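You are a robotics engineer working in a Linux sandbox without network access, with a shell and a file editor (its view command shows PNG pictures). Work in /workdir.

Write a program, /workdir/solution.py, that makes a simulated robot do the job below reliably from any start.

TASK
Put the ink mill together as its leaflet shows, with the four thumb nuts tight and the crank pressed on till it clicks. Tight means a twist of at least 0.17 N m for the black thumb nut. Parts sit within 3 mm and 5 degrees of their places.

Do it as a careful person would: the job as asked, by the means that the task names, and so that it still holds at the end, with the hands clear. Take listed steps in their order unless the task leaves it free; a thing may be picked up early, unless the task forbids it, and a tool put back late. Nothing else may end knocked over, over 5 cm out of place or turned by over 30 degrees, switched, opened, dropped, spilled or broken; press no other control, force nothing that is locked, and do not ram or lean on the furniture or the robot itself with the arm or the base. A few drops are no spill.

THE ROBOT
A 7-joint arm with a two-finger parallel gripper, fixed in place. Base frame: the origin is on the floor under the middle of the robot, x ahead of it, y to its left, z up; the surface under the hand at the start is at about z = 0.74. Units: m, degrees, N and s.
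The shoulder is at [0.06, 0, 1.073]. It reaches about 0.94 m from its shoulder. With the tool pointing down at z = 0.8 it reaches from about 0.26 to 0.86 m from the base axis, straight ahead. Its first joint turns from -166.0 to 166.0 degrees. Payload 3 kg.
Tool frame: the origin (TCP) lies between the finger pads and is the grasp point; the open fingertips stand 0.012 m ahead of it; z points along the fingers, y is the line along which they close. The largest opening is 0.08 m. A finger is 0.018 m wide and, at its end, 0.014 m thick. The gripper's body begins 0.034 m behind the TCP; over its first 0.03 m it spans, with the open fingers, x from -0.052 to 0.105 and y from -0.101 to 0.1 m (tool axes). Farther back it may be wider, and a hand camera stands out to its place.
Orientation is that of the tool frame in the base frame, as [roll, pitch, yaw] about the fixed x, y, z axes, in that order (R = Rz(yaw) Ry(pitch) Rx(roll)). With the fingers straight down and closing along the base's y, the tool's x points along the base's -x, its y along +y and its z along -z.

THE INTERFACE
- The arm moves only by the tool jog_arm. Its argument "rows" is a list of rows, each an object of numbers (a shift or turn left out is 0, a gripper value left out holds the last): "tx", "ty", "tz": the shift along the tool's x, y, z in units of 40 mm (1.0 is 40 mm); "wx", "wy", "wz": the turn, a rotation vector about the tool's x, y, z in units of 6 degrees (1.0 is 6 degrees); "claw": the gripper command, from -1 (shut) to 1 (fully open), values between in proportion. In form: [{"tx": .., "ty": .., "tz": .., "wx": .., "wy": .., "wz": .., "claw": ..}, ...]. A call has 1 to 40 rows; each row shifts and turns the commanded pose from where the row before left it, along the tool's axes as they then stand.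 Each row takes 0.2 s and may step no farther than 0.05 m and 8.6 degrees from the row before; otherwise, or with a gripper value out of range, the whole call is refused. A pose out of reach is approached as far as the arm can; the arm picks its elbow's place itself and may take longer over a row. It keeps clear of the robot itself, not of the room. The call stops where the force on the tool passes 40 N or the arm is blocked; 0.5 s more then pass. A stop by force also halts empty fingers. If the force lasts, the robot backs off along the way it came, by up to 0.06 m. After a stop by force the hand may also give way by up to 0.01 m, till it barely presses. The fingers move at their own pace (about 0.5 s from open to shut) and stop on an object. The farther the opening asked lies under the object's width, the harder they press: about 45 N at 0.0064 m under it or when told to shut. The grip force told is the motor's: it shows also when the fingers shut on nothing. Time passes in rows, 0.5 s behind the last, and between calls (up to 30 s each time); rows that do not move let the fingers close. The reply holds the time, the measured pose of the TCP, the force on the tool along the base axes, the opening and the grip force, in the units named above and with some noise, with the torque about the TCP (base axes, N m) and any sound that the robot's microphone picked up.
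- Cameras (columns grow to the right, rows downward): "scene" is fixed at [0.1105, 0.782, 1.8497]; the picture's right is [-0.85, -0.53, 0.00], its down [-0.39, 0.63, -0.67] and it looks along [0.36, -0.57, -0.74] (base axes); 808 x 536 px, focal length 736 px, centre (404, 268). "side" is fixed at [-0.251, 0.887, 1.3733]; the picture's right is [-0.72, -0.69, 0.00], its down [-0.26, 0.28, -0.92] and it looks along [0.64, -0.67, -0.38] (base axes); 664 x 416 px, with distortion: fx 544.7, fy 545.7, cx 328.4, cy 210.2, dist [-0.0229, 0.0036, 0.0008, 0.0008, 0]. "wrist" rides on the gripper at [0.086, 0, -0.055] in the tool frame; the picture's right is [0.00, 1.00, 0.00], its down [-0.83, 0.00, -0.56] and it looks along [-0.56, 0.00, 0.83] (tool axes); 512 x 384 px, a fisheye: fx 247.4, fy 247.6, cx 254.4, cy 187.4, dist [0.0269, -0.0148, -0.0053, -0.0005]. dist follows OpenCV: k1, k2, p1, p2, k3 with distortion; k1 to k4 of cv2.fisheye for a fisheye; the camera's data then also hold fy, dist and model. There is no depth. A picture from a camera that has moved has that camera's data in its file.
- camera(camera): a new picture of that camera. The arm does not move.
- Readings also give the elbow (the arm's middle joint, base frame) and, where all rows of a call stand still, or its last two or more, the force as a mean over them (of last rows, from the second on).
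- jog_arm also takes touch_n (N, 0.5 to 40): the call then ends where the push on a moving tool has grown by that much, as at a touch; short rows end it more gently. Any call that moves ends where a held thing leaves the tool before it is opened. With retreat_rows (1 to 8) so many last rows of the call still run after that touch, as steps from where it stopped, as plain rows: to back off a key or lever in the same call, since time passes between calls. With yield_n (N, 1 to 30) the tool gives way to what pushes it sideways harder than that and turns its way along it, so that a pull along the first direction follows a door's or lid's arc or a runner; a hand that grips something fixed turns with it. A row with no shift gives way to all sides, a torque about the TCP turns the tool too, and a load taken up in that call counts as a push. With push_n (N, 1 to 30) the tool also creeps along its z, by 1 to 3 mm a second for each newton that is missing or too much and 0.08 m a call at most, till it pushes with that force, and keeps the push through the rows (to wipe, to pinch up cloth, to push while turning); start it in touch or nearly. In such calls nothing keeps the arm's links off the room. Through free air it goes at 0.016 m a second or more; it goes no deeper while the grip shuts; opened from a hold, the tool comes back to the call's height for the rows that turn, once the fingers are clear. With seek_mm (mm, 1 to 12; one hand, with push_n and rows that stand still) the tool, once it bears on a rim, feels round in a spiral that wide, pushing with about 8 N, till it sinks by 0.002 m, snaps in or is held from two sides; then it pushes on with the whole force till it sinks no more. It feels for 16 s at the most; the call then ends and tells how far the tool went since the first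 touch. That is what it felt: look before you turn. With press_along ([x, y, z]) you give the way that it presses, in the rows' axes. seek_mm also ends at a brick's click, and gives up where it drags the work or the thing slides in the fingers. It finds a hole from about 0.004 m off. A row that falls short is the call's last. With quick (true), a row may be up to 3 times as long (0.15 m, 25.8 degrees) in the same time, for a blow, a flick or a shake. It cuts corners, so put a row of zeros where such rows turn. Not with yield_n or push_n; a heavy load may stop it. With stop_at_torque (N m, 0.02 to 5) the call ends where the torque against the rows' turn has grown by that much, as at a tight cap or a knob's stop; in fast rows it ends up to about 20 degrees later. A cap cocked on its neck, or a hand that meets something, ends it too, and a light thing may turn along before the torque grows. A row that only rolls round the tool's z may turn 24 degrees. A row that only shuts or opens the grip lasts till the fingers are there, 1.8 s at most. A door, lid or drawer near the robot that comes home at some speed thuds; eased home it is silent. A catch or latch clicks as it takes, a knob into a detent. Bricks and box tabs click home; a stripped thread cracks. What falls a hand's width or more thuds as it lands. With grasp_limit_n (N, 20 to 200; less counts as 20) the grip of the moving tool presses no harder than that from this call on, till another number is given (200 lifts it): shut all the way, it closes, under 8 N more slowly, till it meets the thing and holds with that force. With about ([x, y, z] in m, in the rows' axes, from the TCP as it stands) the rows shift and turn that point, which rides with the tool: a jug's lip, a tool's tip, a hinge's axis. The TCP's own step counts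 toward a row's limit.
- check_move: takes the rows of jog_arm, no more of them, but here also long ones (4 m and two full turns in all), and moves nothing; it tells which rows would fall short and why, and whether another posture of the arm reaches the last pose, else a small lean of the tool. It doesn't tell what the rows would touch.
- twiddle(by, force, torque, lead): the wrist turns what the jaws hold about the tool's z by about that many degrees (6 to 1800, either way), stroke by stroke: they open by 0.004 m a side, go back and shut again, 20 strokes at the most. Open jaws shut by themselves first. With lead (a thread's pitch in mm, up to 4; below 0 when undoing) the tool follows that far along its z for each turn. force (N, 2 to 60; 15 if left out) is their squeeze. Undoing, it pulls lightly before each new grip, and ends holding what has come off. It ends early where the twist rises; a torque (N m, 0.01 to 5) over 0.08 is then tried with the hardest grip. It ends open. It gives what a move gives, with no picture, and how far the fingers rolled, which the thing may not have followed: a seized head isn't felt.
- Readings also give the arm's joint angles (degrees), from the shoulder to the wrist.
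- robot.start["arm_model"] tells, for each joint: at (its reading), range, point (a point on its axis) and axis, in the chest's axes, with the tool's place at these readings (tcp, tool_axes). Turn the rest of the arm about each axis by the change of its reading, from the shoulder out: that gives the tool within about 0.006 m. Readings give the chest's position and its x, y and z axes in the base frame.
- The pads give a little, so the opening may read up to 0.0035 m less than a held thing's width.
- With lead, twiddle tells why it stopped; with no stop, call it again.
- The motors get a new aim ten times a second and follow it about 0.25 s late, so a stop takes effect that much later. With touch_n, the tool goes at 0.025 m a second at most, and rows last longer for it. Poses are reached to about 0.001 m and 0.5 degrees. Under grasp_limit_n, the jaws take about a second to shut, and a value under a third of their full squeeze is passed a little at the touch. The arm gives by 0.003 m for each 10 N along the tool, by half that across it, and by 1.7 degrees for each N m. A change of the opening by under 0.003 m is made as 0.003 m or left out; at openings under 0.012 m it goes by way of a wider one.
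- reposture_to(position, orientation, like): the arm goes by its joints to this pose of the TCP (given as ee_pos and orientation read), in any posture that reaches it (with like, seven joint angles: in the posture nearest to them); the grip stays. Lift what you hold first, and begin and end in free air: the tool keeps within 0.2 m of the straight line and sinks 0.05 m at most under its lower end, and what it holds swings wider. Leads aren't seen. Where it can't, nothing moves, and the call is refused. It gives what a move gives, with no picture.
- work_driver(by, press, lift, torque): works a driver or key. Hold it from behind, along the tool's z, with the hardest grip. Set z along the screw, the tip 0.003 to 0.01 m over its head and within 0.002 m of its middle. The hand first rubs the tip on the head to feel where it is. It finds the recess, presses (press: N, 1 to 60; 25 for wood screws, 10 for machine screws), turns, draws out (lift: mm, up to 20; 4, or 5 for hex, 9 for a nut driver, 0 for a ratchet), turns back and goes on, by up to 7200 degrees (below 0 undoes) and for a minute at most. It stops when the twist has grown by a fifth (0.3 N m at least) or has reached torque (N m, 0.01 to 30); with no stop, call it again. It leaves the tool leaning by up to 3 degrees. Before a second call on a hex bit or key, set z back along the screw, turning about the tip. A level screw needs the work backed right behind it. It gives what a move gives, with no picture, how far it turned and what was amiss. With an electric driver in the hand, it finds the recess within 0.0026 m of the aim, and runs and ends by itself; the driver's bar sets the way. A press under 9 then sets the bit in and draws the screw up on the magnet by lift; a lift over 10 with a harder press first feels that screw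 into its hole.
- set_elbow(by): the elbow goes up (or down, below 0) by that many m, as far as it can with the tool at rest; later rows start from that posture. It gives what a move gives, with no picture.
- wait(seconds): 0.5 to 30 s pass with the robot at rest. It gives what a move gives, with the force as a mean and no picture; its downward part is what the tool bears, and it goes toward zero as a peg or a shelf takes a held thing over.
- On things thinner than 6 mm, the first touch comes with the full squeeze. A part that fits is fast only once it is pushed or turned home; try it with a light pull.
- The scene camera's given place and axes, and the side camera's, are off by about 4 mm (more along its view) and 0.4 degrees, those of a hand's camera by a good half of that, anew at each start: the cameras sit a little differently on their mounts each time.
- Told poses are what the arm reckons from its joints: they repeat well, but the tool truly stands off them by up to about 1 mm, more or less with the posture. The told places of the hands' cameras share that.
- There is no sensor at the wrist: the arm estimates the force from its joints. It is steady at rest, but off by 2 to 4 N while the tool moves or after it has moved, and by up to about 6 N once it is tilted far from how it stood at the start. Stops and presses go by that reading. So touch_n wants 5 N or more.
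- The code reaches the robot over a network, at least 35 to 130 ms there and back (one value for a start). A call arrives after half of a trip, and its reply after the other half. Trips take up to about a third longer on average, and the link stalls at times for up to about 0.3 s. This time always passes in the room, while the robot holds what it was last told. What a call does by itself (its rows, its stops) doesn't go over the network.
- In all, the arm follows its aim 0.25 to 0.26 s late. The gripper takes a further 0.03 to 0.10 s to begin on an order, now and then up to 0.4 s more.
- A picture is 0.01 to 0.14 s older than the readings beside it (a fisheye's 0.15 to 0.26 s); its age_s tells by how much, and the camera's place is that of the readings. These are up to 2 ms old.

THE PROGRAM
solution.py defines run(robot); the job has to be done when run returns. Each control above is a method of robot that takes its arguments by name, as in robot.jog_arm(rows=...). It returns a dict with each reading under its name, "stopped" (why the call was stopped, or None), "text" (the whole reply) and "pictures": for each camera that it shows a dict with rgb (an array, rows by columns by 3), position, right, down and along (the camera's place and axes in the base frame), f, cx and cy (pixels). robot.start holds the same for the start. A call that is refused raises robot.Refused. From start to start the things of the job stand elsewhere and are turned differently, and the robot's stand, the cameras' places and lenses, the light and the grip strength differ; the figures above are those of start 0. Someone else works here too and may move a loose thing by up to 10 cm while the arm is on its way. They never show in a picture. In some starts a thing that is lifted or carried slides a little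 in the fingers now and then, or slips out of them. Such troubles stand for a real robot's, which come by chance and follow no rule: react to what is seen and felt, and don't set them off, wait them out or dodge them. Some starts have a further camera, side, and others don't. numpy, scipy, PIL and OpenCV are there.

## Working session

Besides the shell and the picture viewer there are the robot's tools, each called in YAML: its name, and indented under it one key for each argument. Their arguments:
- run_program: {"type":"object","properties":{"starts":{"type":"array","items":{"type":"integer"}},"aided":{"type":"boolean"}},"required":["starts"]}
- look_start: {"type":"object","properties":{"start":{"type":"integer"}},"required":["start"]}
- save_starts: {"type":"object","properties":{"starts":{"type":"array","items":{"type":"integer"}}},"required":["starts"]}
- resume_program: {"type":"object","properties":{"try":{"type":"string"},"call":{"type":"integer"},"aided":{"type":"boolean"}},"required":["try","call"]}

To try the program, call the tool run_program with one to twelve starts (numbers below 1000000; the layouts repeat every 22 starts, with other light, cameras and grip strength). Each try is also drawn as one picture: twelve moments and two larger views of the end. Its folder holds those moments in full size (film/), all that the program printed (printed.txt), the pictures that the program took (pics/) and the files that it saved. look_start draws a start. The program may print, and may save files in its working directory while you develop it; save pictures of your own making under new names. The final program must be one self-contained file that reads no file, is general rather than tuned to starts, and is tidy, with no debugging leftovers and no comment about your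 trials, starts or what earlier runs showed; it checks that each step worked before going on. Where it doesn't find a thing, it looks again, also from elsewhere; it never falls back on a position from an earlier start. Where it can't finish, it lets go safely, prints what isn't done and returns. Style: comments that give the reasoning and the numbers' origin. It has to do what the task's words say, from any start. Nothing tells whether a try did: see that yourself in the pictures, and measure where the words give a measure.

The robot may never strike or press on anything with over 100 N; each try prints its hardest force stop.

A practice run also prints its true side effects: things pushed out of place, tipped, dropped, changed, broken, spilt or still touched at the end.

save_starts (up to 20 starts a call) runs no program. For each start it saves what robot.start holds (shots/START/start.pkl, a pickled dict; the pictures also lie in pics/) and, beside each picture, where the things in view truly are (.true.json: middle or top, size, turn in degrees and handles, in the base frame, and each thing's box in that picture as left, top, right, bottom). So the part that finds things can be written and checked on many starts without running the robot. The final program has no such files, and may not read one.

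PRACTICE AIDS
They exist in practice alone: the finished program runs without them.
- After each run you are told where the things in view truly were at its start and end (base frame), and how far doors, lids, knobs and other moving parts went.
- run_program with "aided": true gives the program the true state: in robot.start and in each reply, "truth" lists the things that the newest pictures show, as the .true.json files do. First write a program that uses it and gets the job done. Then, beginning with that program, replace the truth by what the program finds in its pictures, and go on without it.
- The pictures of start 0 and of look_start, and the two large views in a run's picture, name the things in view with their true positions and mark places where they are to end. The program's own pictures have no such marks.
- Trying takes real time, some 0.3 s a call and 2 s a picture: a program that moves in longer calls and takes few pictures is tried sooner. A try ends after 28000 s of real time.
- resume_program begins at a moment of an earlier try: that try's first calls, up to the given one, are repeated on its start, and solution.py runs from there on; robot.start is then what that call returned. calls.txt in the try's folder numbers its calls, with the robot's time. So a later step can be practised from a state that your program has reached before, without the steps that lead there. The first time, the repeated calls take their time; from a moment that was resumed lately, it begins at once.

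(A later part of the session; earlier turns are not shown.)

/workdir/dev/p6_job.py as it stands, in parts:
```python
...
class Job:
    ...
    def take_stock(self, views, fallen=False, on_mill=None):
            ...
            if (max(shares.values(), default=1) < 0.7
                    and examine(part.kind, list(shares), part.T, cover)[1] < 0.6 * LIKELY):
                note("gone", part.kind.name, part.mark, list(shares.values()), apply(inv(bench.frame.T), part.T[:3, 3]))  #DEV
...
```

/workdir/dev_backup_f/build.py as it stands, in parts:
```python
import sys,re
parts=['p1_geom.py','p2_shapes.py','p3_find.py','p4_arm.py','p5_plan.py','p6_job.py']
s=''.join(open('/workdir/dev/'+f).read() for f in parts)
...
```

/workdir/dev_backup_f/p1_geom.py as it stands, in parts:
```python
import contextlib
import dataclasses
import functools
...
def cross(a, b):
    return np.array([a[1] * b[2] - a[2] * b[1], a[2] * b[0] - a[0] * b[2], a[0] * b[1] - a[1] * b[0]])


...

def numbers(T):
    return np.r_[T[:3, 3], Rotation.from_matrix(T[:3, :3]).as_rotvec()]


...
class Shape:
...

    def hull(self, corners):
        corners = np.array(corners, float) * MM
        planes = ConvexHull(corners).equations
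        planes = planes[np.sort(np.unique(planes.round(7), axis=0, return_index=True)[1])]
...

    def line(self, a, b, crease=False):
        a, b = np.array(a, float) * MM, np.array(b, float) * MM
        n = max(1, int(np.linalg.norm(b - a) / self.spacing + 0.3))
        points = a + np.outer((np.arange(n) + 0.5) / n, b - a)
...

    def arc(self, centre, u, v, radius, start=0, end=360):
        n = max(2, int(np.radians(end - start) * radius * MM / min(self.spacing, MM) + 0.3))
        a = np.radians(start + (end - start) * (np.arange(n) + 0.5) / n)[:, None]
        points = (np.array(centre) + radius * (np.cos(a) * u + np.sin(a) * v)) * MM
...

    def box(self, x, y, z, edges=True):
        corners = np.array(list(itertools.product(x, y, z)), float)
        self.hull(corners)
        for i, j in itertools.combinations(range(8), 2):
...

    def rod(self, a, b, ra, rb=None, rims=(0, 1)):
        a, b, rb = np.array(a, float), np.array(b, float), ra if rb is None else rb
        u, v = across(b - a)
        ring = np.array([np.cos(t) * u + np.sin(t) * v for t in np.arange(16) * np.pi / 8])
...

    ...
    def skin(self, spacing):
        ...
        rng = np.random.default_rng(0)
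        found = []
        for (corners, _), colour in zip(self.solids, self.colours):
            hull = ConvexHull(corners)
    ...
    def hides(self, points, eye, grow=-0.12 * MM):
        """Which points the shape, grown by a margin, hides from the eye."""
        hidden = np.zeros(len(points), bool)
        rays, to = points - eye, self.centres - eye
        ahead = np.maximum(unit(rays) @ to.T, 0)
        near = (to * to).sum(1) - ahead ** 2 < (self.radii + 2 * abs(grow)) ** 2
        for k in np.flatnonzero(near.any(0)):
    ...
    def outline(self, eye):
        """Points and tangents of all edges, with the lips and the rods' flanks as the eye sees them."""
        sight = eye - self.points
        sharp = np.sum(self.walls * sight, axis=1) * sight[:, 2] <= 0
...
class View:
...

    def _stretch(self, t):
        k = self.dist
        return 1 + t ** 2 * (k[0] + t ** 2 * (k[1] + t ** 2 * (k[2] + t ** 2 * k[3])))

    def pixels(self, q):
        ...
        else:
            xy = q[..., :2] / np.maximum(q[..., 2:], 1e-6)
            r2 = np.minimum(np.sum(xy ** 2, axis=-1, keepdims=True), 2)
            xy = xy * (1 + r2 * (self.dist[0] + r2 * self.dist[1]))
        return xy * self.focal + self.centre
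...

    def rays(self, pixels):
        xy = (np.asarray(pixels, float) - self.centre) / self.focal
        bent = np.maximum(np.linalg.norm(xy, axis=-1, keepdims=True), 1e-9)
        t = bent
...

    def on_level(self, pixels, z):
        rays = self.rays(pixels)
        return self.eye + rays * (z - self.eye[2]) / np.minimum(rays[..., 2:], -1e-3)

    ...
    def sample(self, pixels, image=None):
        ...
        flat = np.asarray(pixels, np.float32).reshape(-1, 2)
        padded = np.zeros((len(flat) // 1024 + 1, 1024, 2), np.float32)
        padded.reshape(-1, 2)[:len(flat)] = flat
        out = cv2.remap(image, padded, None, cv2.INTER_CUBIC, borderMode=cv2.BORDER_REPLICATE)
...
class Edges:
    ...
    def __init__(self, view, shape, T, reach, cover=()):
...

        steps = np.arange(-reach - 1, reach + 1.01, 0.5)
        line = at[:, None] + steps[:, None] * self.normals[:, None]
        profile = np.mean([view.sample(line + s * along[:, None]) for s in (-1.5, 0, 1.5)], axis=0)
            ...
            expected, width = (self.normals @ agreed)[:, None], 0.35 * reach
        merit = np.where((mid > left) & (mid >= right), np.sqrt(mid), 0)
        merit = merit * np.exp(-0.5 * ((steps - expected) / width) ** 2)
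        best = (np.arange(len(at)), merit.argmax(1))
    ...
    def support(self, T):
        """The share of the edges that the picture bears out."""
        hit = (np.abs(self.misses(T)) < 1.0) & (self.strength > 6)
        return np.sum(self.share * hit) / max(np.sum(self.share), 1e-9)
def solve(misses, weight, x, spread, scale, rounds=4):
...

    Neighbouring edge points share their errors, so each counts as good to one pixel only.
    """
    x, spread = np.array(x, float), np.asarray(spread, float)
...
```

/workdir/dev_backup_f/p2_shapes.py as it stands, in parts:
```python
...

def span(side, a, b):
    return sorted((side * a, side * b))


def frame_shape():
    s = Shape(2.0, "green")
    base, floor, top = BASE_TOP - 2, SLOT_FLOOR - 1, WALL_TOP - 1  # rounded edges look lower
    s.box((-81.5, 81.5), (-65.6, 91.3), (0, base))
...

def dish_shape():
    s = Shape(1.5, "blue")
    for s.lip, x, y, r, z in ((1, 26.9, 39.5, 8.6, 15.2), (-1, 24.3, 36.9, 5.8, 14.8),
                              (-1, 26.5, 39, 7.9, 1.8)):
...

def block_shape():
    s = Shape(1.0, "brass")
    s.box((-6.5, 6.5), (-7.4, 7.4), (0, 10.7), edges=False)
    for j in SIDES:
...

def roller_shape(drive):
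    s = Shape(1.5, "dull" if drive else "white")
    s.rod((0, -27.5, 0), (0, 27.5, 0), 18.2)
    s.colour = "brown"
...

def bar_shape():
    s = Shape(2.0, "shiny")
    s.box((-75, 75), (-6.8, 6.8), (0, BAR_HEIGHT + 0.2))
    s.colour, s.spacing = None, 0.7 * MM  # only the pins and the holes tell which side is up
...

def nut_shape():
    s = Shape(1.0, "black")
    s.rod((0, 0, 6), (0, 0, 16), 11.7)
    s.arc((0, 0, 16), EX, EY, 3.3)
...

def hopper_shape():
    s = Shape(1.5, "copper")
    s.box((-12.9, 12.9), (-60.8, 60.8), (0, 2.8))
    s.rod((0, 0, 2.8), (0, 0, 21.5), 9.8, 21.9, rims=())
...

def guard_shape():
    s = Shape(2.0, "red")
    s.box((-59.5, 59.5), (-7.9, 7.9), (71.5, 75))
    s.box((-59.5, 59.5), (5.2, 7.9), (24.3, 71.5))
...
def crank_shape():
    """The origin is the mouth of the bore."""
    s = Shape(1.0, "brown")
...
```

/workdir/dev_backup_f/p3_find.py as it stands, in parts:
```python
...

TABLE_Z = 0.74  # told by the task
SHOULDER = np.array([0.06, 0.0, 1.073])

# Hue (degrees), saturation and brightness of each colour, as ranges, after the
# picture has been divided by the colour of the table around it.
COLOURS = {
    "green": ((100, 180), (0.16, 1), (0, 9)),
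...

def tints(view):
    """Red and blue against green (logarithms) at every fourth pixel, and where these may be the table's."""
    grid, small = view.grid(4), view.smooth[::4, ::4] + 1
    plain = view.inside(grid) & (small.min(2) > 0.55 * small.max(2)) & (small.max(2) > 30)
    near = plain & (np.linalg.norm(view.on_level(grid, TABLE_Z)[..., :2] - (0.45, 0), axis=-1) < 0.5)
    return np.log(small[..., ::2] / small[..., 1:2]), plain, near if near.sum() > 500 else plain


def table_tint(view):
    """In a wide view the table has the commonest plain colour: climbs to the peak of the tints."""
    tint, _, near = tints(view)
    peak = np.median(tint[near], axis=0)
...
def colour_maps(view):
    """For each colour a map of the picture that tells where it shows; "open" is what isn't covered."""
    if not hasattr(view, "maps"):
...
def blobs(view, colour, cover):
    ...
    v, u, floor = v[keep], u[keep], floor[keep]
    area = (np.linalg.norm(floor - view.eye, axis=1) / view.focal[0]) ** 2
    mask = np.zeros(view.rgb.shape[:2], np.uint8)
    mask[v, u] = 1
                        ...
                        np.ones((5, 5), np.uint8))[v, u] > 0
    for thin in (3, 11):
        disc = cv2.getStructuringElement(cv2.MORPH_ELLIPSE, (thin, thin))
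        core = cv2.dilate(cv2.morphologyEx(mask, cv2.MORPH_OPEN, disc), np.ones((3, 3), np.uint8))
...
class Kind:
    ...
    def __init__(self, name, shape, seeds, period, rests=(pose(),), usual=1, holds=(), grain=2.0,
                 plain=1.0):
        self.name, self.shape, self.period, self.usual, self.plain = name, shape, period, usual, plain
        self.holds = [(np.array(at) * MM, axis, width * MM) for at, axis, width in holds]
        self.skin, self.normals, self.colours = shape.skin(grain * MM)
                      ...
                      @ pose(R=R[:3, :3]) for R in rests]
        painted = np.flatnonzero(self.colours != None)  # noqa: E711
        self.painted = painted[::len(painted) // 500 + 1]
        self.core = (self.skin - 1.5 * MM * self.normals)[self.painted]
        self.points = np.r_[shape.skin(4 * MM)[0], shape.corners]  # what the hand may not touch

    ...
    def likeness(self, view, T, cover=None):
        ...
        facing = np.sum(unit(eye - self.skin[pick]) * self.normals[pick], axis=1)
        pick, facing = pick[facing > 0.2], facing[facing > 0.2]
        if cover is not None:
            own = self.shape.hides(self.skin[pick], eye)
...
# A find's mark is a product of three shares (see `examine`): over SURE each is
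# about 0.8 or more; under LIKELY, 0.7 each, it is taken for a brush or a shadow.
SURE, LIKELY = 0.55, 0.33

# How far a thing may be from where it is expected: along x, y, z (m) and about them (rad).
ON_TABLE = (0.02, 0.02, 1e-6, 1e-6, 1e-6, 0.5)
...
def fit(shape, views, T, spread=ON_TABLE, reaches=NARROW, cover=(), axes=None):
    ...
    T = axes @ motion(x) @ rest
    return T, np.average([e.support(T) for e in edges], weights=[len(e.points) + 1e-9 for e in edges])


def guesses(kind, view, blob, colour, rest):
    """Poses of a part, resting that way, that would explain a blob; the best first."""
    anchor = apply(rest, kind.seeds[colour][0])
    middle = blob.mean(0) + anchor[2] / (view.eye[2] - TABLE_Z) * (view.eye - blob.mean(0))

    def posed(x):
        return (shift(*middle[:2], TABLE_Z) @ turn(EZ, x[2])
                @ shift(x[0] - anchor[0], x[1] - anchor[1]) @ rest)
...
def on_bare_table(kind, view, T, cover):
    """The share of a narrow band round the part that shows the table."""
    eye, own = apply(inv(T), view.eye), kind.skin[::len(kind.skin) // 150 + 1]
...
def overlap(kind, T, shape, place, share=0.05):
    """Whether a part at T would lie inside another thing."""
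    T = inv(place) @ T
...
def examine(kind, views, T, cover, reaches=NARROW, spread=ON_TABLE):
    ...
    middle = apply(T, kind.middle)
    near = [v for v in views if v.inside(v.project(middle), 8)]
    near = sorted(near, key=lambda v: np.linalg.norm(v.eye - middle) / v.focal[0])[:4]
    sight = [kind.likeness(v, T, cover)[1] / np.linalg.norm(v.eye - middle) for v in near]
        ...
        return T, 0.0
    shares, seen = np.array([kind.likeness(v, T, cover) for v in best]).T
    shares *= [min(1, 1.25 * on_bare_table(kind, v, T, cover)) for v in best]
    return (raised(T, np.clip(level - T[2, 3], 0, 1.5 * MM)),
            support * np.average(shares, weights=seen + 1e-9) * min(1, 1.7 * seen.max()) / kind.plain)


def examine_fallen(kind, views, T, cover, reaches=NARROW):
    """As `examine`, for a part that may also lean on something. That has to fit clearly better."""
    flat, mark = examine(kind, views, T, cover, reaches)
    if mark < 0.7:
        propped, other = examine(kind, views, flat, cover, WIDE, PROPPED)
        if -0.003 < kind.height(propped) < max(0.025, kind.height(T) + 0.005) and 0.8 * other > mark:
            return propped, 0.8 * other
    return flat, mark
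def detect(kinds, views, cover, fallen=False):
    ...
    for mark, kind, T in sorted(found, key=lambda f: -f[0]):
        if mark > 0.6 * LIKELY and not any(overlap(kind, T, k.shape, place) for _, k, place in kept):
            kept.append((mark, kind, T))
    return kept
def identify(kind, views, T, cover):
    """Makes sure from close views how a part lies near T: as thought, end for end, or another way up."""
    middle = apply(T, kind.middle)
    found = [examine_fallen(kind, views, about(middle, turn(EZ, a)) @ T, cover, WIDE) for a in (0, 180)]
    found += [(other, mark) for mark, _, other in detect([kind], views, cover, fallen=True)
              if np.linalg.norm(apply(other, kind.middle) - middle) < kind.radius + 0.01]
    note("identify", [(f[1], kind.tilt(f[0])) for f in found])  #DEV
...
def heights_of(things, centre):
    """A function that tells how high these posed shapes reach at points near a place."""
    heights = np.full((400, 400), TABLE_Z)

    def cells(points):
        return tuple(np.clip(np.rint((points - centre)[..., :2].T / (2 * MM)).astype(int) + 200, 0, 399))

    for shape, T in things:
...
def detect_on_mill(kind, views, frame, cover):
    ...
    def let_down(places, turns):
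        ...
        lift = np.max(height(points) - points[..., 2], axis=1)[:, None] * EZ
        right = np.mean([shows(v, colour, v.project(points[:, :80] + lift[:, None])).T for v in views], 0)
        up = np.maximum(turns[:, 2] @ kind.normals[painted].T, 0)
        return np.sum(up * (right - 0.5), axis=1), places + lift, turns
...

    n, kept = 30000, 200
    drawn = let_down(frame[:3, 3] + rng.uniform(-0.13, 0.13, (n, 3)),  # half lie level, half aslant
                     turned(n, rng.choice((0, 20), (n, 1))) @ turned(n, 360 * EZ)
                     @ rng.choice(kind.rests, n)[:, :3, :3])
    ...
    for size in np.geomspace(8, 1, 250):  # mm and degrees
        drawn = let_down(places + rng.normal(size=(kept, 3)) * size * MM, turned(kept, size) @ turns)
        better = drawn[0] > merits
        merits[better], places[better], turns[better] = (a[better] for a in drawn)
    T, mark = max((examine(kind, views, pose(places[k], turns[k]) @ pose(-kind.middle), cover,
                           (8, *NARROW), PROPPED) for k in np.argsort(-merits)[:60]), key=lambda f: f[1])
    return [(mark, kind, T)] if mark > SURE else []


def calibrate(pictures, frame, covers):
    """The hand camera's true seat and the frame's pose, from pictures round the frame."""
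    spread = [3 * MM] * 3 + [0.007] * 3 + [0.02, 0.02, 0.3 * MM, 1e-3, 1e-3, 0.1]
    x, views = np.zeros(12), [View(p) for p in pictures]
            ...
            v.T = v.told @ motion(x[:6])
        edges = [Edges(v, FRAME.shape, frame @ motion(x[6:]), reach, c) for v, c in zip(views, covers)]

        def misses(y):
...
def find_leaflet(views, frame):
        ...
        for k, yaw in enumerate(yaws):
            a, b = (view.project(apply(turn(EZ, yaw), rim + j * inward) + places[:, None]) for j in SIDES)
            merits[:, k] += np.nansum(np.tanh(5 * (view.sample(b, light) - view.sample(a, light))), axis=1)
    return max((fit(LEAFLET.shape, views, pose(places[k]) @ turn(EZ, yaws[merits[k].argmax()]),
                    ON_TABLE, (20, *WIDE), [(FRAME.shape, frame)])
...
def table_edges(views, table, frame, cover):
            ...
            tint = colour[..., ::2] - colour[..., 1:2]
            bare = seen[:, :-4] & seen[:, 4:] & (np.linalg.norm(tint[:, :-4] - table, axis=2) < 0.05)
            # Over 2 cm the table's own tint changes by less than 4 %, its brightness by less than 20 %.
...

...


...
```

```bash
cd /workdir/dev && python build.py final && cp ../solution.py /tmp/final_before_tidy.py && cat > astcmp.py <<'E'
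import ast,sys,difflib
def norm(f):
    t=ast.parse(open(f).read())
    for n in ast.walk(t):
        if isinstance(n,(ast.Module,ast.FunctionDef,ast.ClassDef)) and ast.get_docstring(n) is not None:
            n.body=n.body[1:] or [ast.Pass()]
    return ast.unparse(t).splitlines()
for l in difflib.unified_diff(norm(sys.argv[1]),norm(sys.argv[2]),lineterm='',n=0):
    if not l.startswith(('@@','---','+++')): print(l[:210])
E
python - <<'E'
from ed import *
f='p1_geom.py'
sub(f,'import contextlib\n','''"""Puts the ink mill together as its leaflet shows.

The frame is screwed to the table. It is found first, serves to calibrate the hand's
camera, and all seats are reckoned from it. Each part has a model of its shape. Colours
tell where a part may lie; fitting the model's edges to a close picture tells its pose
to about a millimetre: on the table, in the jaws and in its seat.

For each seat in turn the program plans a grip that suits both the part and the seat,
looks again right before it grips, measures how the part sits in the jaws, goes in by
feel and inspects the result. A part that has been moved or has slipped is sought anew,
and one that lies or is held badly is first put down on a free spot for a better grip.

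Units are m, degrees and N unless said otherwise. Poses are 4 x 4 matrices in the base frame.
"""

import contextlib
''')
sub(f,'''    return np.array([a[1] * b[2] - a[2] * b[1], a[2] * b[0] - a[0] * b[2], a[0] * b[1] - a[1] * b[0]])
''','''    """As np.cross, which is slow for single vectors."""
    return np.array([a[1] * b[2] - a[2] * b[1],
                     a[2] * b[0] - a[0] * b[2],
                     a[0] * b[1] - a[1] * b[0]])
''')
sub(f,'''def numbers(T):
''','''def numbers(T):
    """The inverse of `motion`."""
''')
sub(f,'''    def hull(self, corners):
''','''    def hull(self, corners):
        """Adds a convex solid without edges."""
''')
sub(f,'''    def line(self, a, b, crease=False):
''','''    def line(self, a, b, crease=False):
        """Adds a straight edge. A crease counts only where no flush solid adjoins it."""
''')
sub(f,'''    def arc(self, centre, u, v, radius, start=0, end=360):
''','''    def arc(self, centre, u, v, radius, start=0, end=360):
        """Adds a round edge in the plane of u and v."""
''')
sub(f,'''    def box(self, x, y, z, edges=True):
''','''    def box(self, x, y, z, edges=True):
        """Adds a box, given by its range along each axis."""
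''')
sub(f,'''    def rod(self, a, b, ra, rb=None, rims=(0, 1)):
''','''    def rod(self, a, b, ra, rb=None, rims=(0, 1)):
        """Adds a cylinder or cone from a to b; `rims` are the ends that show as edges."""
''')
sub(f,'''        """Which points the shape, grown by a margin, hides from the eye."""
''','''        """Which points the shape, grown by a margin, hides from the eye.

        By default it is shrunk by a hair, so that it doesn't hide its own surface.
        """
''')
sub(f,'''        """Points and tangents of all edges, with the lips and the rods' flanks as the eye sees them."""
''','''        """Points and tangents of all edges, with the lips and rods' flanks as the eye sees them."""
''')
sub(f,'''    def _stretch(self, t):
''','''    def _stretch(self, t):
        """OpenCV's fisheye model, at t radians off the axis."""
''')
sub(f,'''        else:
            xy = q[..., :2] / np.maximum(q[..., 2:], 1e-6)
''','''        else:  # the tangential terms are under half a pixel and are left out
            xy = q[..., :2] / np.maximum(q[..., 2:], 1e-6)
''')
sub(f,'''    def rays(self, pixels):
''','''    def rays(self, pixels):
        """The lines of sight through these pixels; the distortion is undone by iteration."""
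''')
sub(f,'''    def on_level(self, pixels, z):
''','''    def on_level(self, pixels, z):
        """The points at height z that these pixels show."""
''')
sub(f,'''        padded = np.zeros((len(flat) // 1024 + 1, 1024, 2), np.float32)
''','''        padded = np.zeros((len(flat) // 1024 + 1, 1024, 2), np.float32)  # remap takes no long rows
''')
sub(f,'''        steps = np.arange(-reach - 1, reach + 1.01, 0.5)
''','''        # The change of colour along each normal, in half pixels, as a mean of three lines.
        steps = np.arange(-reach - 1, reach + 1.01, 0.5)
''')
sub(f,'''        merit = np.where((mid > left) & (mid >= right), np.sqrt(mid), 0)
''','''
        # A steep peak near the expected place wins; a parabola puts it between the samples.
        merit = np.where((mid > left) & (mid >= right), np.sqrt(mid), 0)
''')
sub(f,'''        """The share of the edges that the picture bears out."""
''','''        """The share of the edges that the picture bears out: to a pixel, and above its grain."""
''')
sub(f,'''    Neighbouring edge points share their errors, so each counts as good to one pixel only.
''','''    Misses far over `scale` count for little. Neighbouring edge points share
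    their errors, so each is taken as good to one pixel only.
''')

f='p2_shapes.py'
sub(f,'''def span(side, a, b):
''','''def span(side, a, b):
    """The range from a to b, mirrored to that side."""
''')
sub(f,'''def frame_shape():
''','''def frame_shape():
    """A base with two slotted walls, four studs for the nuts and two pegs for the guard."""
''')
sub(f,'''def dish_shape():
''','''def dish_shape():
    """A tray with rounded corners. Its edges are the rim's two lips and the foot."""
''')
sub(f,'''def block_shape():
''','''def block_shape():
    """An open bearing for the axle, with cheeks that reach round the wall."""
''')
sub(f,'''def roller_shape(drive):
''','''def roller_shape(drive):
    """Drum, gear, axle and collars; the drive roller also has a stub for the crank."""
''')
sub(f,'''def bar_shape():
''','''def bar_shape():
    """A bar with two holes for the studs and two pins for the hopper."""
''')
sub(f,'''def nut_shape():
''','''def nut_shape():
    """A knurled head on a brass boss."""
''')
sub(f,'''def hopper_shape():
''','''def hopper_shape():
    """A funnel on a strap with two holes."""
''')
sub(f,'''def guard_shape():
''','''def guard_shape():
    """Two legs, a roof and a face plate, which is on the side away from the gears."""
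''')
sub(f,'''    """The origin is the mouth of the bore."""''','''    """Handle, hub and arm. The origin is the mouth of the bore."""''')

f='p3_find.py'
sub(f,'''TABLE_Z = 0.74  # told by the task
SHOULDER = np.array([0.06, 0.0, 1.073])
''','''TABLE_Z = 0.74  # by the task, as is the shoulder's place
SHOULDER = np.array([0.06, 0.0, 1.073])
''')
sub(f,'''# picture has been divided by the colour of the table around it.
''','''# picture has been divided by the colour of the table around it. That takes out
# the light and the camera's cast. The ranges span a part's lit and shaded faces.
''')
between(f,'def tints(view):','    return np.log(small[...','''def tints(view):
    """Red and blue against green (logarithms) at every fourth pixel.

    With them come the pixels that are plain (greyish and not dark), and those of
    them that lie in the arm's workspace, where the table is sure to be.
    """
    grid, small = view.grid(4), view.smooth[::4, ::4] + 1
    plain = view.inside(grid) & (small.min(2) > 0.55 * small.max(2)) & (small.max(2) > 30)
    off = np.linalg.norm(view.on_level(grid, TABLE_Z)[..., :2] - (0.45, 0), axis=-1)
    near = plain & (off < 0.5)
''')
sub(f,'''    """For each colour a map of the picture that tells where it shows; "open" is what isn't covered."""''','''    """For each colour a map of where it shows in the picture; "open" is what isn't covered."""''')
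sub(f,'''    area = (np.linalg.norm(floor - view.eye, axis=1) / view.focal[0]) ** 2
''','''    area = (np.linalg.norm(floor - view.eye, axis=1) / view.focal[0]) ** 2  # of each pixel
''')
sub(f,'''    for thin in (3, 11):
''','''    for thin in (3, 11):  # pixels: specks of grain, and bridges
''')
sub(f,'''        self.name, self.shape, self.period, self.usual, self.plain = name, shape, period, usual, plain
''','''        self.name, self.shape, self.period = name, shape, period
        self.usual, self.plain = usual, plain
''')
sub(f,'''        painted = np.flatnonzero(self.colours != None)  # noqa: E711
''','''        painted = np.flatnonzero([colour is not None for colour in self.colours])
''')
sub(f,'''        self.core = (self.skin - 1.5 * MM * self.normals)[self.painted]
''','''        self.core = (self.skin - 1.5 * MM * self.normals)[self.painted]  # no other thing is there
''')
sub(f,'''        pick, facing = pick[facing > 0.2], facing[facing > 0.2]
''','''        pick, facing = pick[facing > 0.2], facing[facing > 0.2]  # the outline's colours are blurred
''')
sub(f,'''    return T, np.average([e.support(T) for e in edges], weights=[len(e.points) + 1e-9 for e in edges])
''','''    return T, np.average([e.support(T) for e in edges],
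                         weights=[len(e.points) + 1e-9 for e in edges])
''')
sub(f,'''    """Poses of a part, resting that way, that would explain a blob; the best first."""
''','''    """Poses of a part, resting that way, that would explain a blob; the best first.

    The part is turned about the blob's middle in steps that move its ends by 8 mm,
    well within the reach of a fit. The three best turns are then shifted uphill.
    """
''')
sub(f,'''    """The share of a narrow band round the part that shows the table."""''','''    """The share of a band 2 to 6 mm round the part that shows the table."""''')
sub(f,'''    """Whether a part at T would lie inside another thing."""''','''    """Whether more than that share of a part at T would lie inside another thing."""''')
sub(f,'''    near = [v for v in views if v.inside(v.project(middle), 8)]
''','''    # Of the four nearest views the best is used, and a second one if it is nearly as good.
    near = [v for v in views if v.inside(v.project(middle), 8)]
''')
sub(f,'''    shares, seen = np.array([kind.likeness(v, T, cover) for v in best]).T
''','''    # A part needs 80 % of bare table round it and 60 % of itself in sight for the full mark.
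    shares, seen = np.array([kind.likeness(v, T, cover) for v in best]).T
''')
sub(f,'''    return (raised(T, np.clip(level - T[2, 3], 0, 1.5 * MM)),
            support * np.average(shares, weights=seen + 1e-9) * min(1, 1.7 * seen.max()) / kind.plain)
''','''    mark = support * np.average(shares, weights=seen + 1e-9) * min(1, 1.7 * seen.max()) / kind.plain
    return raised(T, np.clip(level - T[2, 3], 0, 1.5 * MM)), mark
''')
sub(f,'''    """As `examine`, for a part that may also lean on something. That has to fit clearly better."""
''','''    """As `examine`, for a part that may also lean on something.

    More freedom always fits a little better, so that has to win by a fifth.
    """
''')
sub(f,'''        if -0.003 < kind.height(propped) < max(0.025, kind.height(T) + 0.005) and 0.8 * other > mark:
''','''        highest = max(0.025, kind.height(T) + 0.005)  # it may lie on a low thing, such as the base
        if -0.003 < kind.height(propped) < highest and 0.8 * other > mark:
''')
sub(f,'''    found = []
    for _, view, colour, area, blob in sorted(patches''','''    # Whole and sharp patches come first; one that a sure find explains is passed over.
    # A patch may be from a fifth (half hidden) to 2.5 times the part's mean outline.
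    found = []
    for _, view, colour, area, blob in sorted(patches''')
sub(f,'''        if mark > 0.6 * LIKELY and not any(overlap(kind, T, k.shape, place) for _, k, place in kept):
''','''        if mark > FAINT and not any(overlap(kind, T, k.shape, place) for _, k, place in kept):
''')
sub(f,'''# about 0.8 or more; under LIKELY, 0.7 each, it is taken for a brush or a shadow.
SURE, LIKELY = 0.55, 0.33
''','''# about 0.8 or more; under LIKELY, 0.7 each, it is taken for a brush or a shadow.
# Under FAINT, 0.6 each, even a part that is expected there is taken to be gone.
SURE, LIKELY, FAINT = 0.55, 0.33, 0.198
'''.replace('0.198','0.2'))
sub('p6_job.py','0.6 * LIKELY','FAINT',0)
sub(f,'''    """Makes sure from close views how a part lies near T: as thought, end for end, or another way up."""
''','''    """Tells from close views how a part lies near T: as thought, end for end, or another way up."""
''')
sub(f,'''    found = [examine_fallen(kind, views, about(middle, turn(EZ, a)) @ T, cover, WIDE) for a in (0, 180)]
''','''    found = [examine_fallen(kind, views, about(middle, turn(EZ, a)) @ T, cover, WIDE)
             for a in (0, 180)]
''')
sub(f,'''    heights = np.full((400, 400), TABLE_Z)
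''','''    heights = np.full((400, 400), TABLE_Z)  # cells of 2 mm
''')
sub(f,'''        return tuple(np.clip(np.rint((points - centre)[..., :2].T / (2 * MM)).astype(int) + 200, 0, 399))
''','''        steps = np.rint((points - centre)[..., :2].T / (2 * MM)).astype(int)
        return tuple(np.clip(steps + 200, 0, 399))
''')
sub(f,'''        right = np.mean([shows(v, colour, v.project(points[:, :80] + lift[:, None])).T for v in views], 0)
''','''        spots = points[:, :len(painted)] + lift[:, None]
        right = np.mean([shows(v, colour, v.project(spots)).T for v in views], axis=0)
''')
sub(f,'''    n, kept = 30000, 200
    drawn = let_down(frame[:3, 3] + rng.uniform(-0.13, 0.13, (n, 3)),  # half lie level, half aslant
''','''    # Over the base and a little beyond, that is some ten poses to each centimetre square and rest.
    n, kept = 30000, 200
    drawn = let_down(frame[:3, 3] + rng.uniform(-0.13, 0.13, (n, 3)),  # half lie level, half aslant
''')
sub(f,'''        drawn = let_down(places + rng.normal(size=(kept, 3)) * size * MM, turned(kept, size) @ turns)
''','''        drawn = let_down(places + rng.normal(size=(kept, 3)) * size * MM,
                         turned(kept, size) @ turns)
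''')
sub(f,'''                           (8, *NARROW), PROPPED) for k in np.argsort(-merits)[:60]), key=lambda f: f[1])
''','''                           (8, *NARROW), PROPPED) for k in np.argsort(-merits)[:60]),
                  key=lambda found: found[1])
''')
sub(f,'''    spread = [3 * MM] * 3 + [0.007] * 3 +''','''    # The camera is off by under 3 mm and 0.4 degrees, by the task; the frame stands flat.
    spread = [3 * MM] * 3 + [0.007] * 3 +''')
sub(f,'''        edges = [Edges(v, FRAME.shape, frame @ motion(x[6:]), reach, c) for v, c in zip(views, covers)]
''','''        edges = [Edges(v, FRAME.shape, frame @ motion(x[6:]), reach, cover)
                 for v, cover in zip(views, covers)]
''')
sub(f,'''            a, b = (view.project(apply(turn(EZ, yaw), rim + j * inward) + places[:, None]) for j in SIDES)
            merits[:, k] += np.nansum(np.tanh(5 * (view.sample(b, light) - view.sample(a, light))), axis=1)
''','''            outer, inner = (view.project(apply(turn(EZ, yaw), rim + j * inward) + places[:, None])
                            for j in SIDES)
            brighter = view.sample(inner, light) - view.sample(outer, light)
            merits[:, k] += np.nansum(np.tanh(5 * brighter), axis=1)  # a fifth brighter is plenty
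''')
sub(f,'''            bare = seen[:, :-4] & seen[:, 4:] & (np.linalg.norm(tint[:, :-4] - table, axis=2) < 0.05)
            # Over 2 cm the table's own tint changes by less than 4 %, its brightness by less than 20 %.
''','''            bare = (seen[:, :-4] & seen[:, 4:]
                    & (np.linalg.norm(tint[:, :-4] - table, axis=2) < 0.05))
            # Over 2 cm the table's own tint changes by under 4 %, its brightness by under 20 %.
''')
sub(f,'''def round_holds(z, width):
''','''def round_holds(z, width):
    """Holds all round a part's upright axis."""
''')
E
python build.py final && python astcmp.py /tmp/final_before_tidy.py ../solution.py
```

```text
-    near = plain & (np.linalg.norm(view.on_level(grid, TABLE_Z)[..., :2] - (0.45, 0), axis=-1) < 0.5)
+    off = np.linalg.norm(view.on_level(grid, TABLE_Z)[..., :2] - (0.45, 0), axis=-1)
+    near = plain & (off < 0.5)
-        self.name, self.shape, self.period, self.usual, self.plain = (name, shape, period, usual, plain)
+        self.name, self.shape, self.period = (name, shape, period)
+        self.usual, self.plain = (usual, plain)
-        painted = np.flatnonzero(self.colours != None)
+        painted = np.flatnonzero([colour is not None for colour in self.colours])
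-SURE, LIKELY = (0.55, 0.33)
+SURE, LIKELY, FAINT = (0.55, 0.33, 0.2)
-    return (raised(T, np.clip(level - T[2, 3], 0, 1.5 * MM)), support * np.average(shares, weights=seen + 1e-09) * min(1, 1.7 * seen.max()) / kind.plain)
+    mark = support * np.average(shares, weights=seen + 1e-09) * min(1, 1.7 * seen.max()) / kind.plain
+    return (raised(T, np.clip(level - T[2, 3], 0, 1.5 * MM)), mark)
-        if -0.003 < kind.height(propped) < max(0.025, kind.height(T) + 0.005) and 0.8 * other > mark:
+        highest = max(0.025, kind.height(T) + 0.005)
+        if -0.003 < kind.height(propped) < highest and 0.8 * other > mark:
-        if mark > 0.6 * LIKELY and (not any((overlap(kind, T, k.shape, place) for _, k, place in kept))):
+        if mark > FAINT and (not any((overlap(kind, T, k.shape, place) for _, k, place in kept))):
-        return tuple(np.clip(np.rint((points - centre)[..., :2].T / (2 * MM)).astype(int) + 200, 0, 399))
+        steps = np.rint((points - centre)[..., :2].T / (2 * MM)).astype(int)
+        return tuple(np.clip(steps + 200, 0, 399))
-        right = np.mean([shows(v, colour, v.project(points[:, :80] + lift[:, None])).T for v in views], 0)
+        spots = points[:, :len(painted)] + lift[:, None]
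+        right = np.mean([shows(v, colour, v.project(spots)).T for v in views], axis=0)
-    T, mark = max((examine(kind, views, pose(places[k], turns[k]) @ pose(-kind.middle), cover, (8, *NARROW), PROPPED) for k in np.argsort(-merits)[:60]), key=lambda f: f[1])
+    T, mark = max((examine(kind, views, pose(places[k], turns[k]) @ pose(-kind.middle), cover, (8, *NARROW), PROPPED) for k in np.argsort(-merits)[:60]), key=lambda found: found[1])
-        edges = [Edges(v, FRAME.shape, frame @ motion(x[6:]), reach, c) for v, c in zip(views, covers)]
+        edges = [Edges(v, FRAME.shape, frame @ motion(x[6:]), reach, cover) for v, cover in zip(views, covers)]
-            a, b = (view.project(apply(turn(EZ, yaw), rim + j * inward) + places[:, None]) for j in SIDES)
-            merits[:, k] += np.nansum(np.tanh(5 * (view.sample(b, light) - view.sample(a, light))), axis=1)
+            outer, inner = (view.project(apply(turn(EZ, yaw), rim + j * inward) + places[:, None]) for j in SIDES)
+            brighter = view.sample(inner, light) - view.sample(outer, light)
+            merits[:, k] += np.nansum(np.tanh(5 * brighter), axis=1)
-            if max(shares.values(), default=1) < 0.7 and examine(part.kind, list(shares), part.T, cover)[1] < 0.6 * LIKELY:
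+            if max(shares.values(), default=1) < 0.7 and examine(part.kind, list(shares), part.T, cover)[1] < FAINT:
-            if mark < 0.6 * LIKELY:
+            if mark < FAINT:
```

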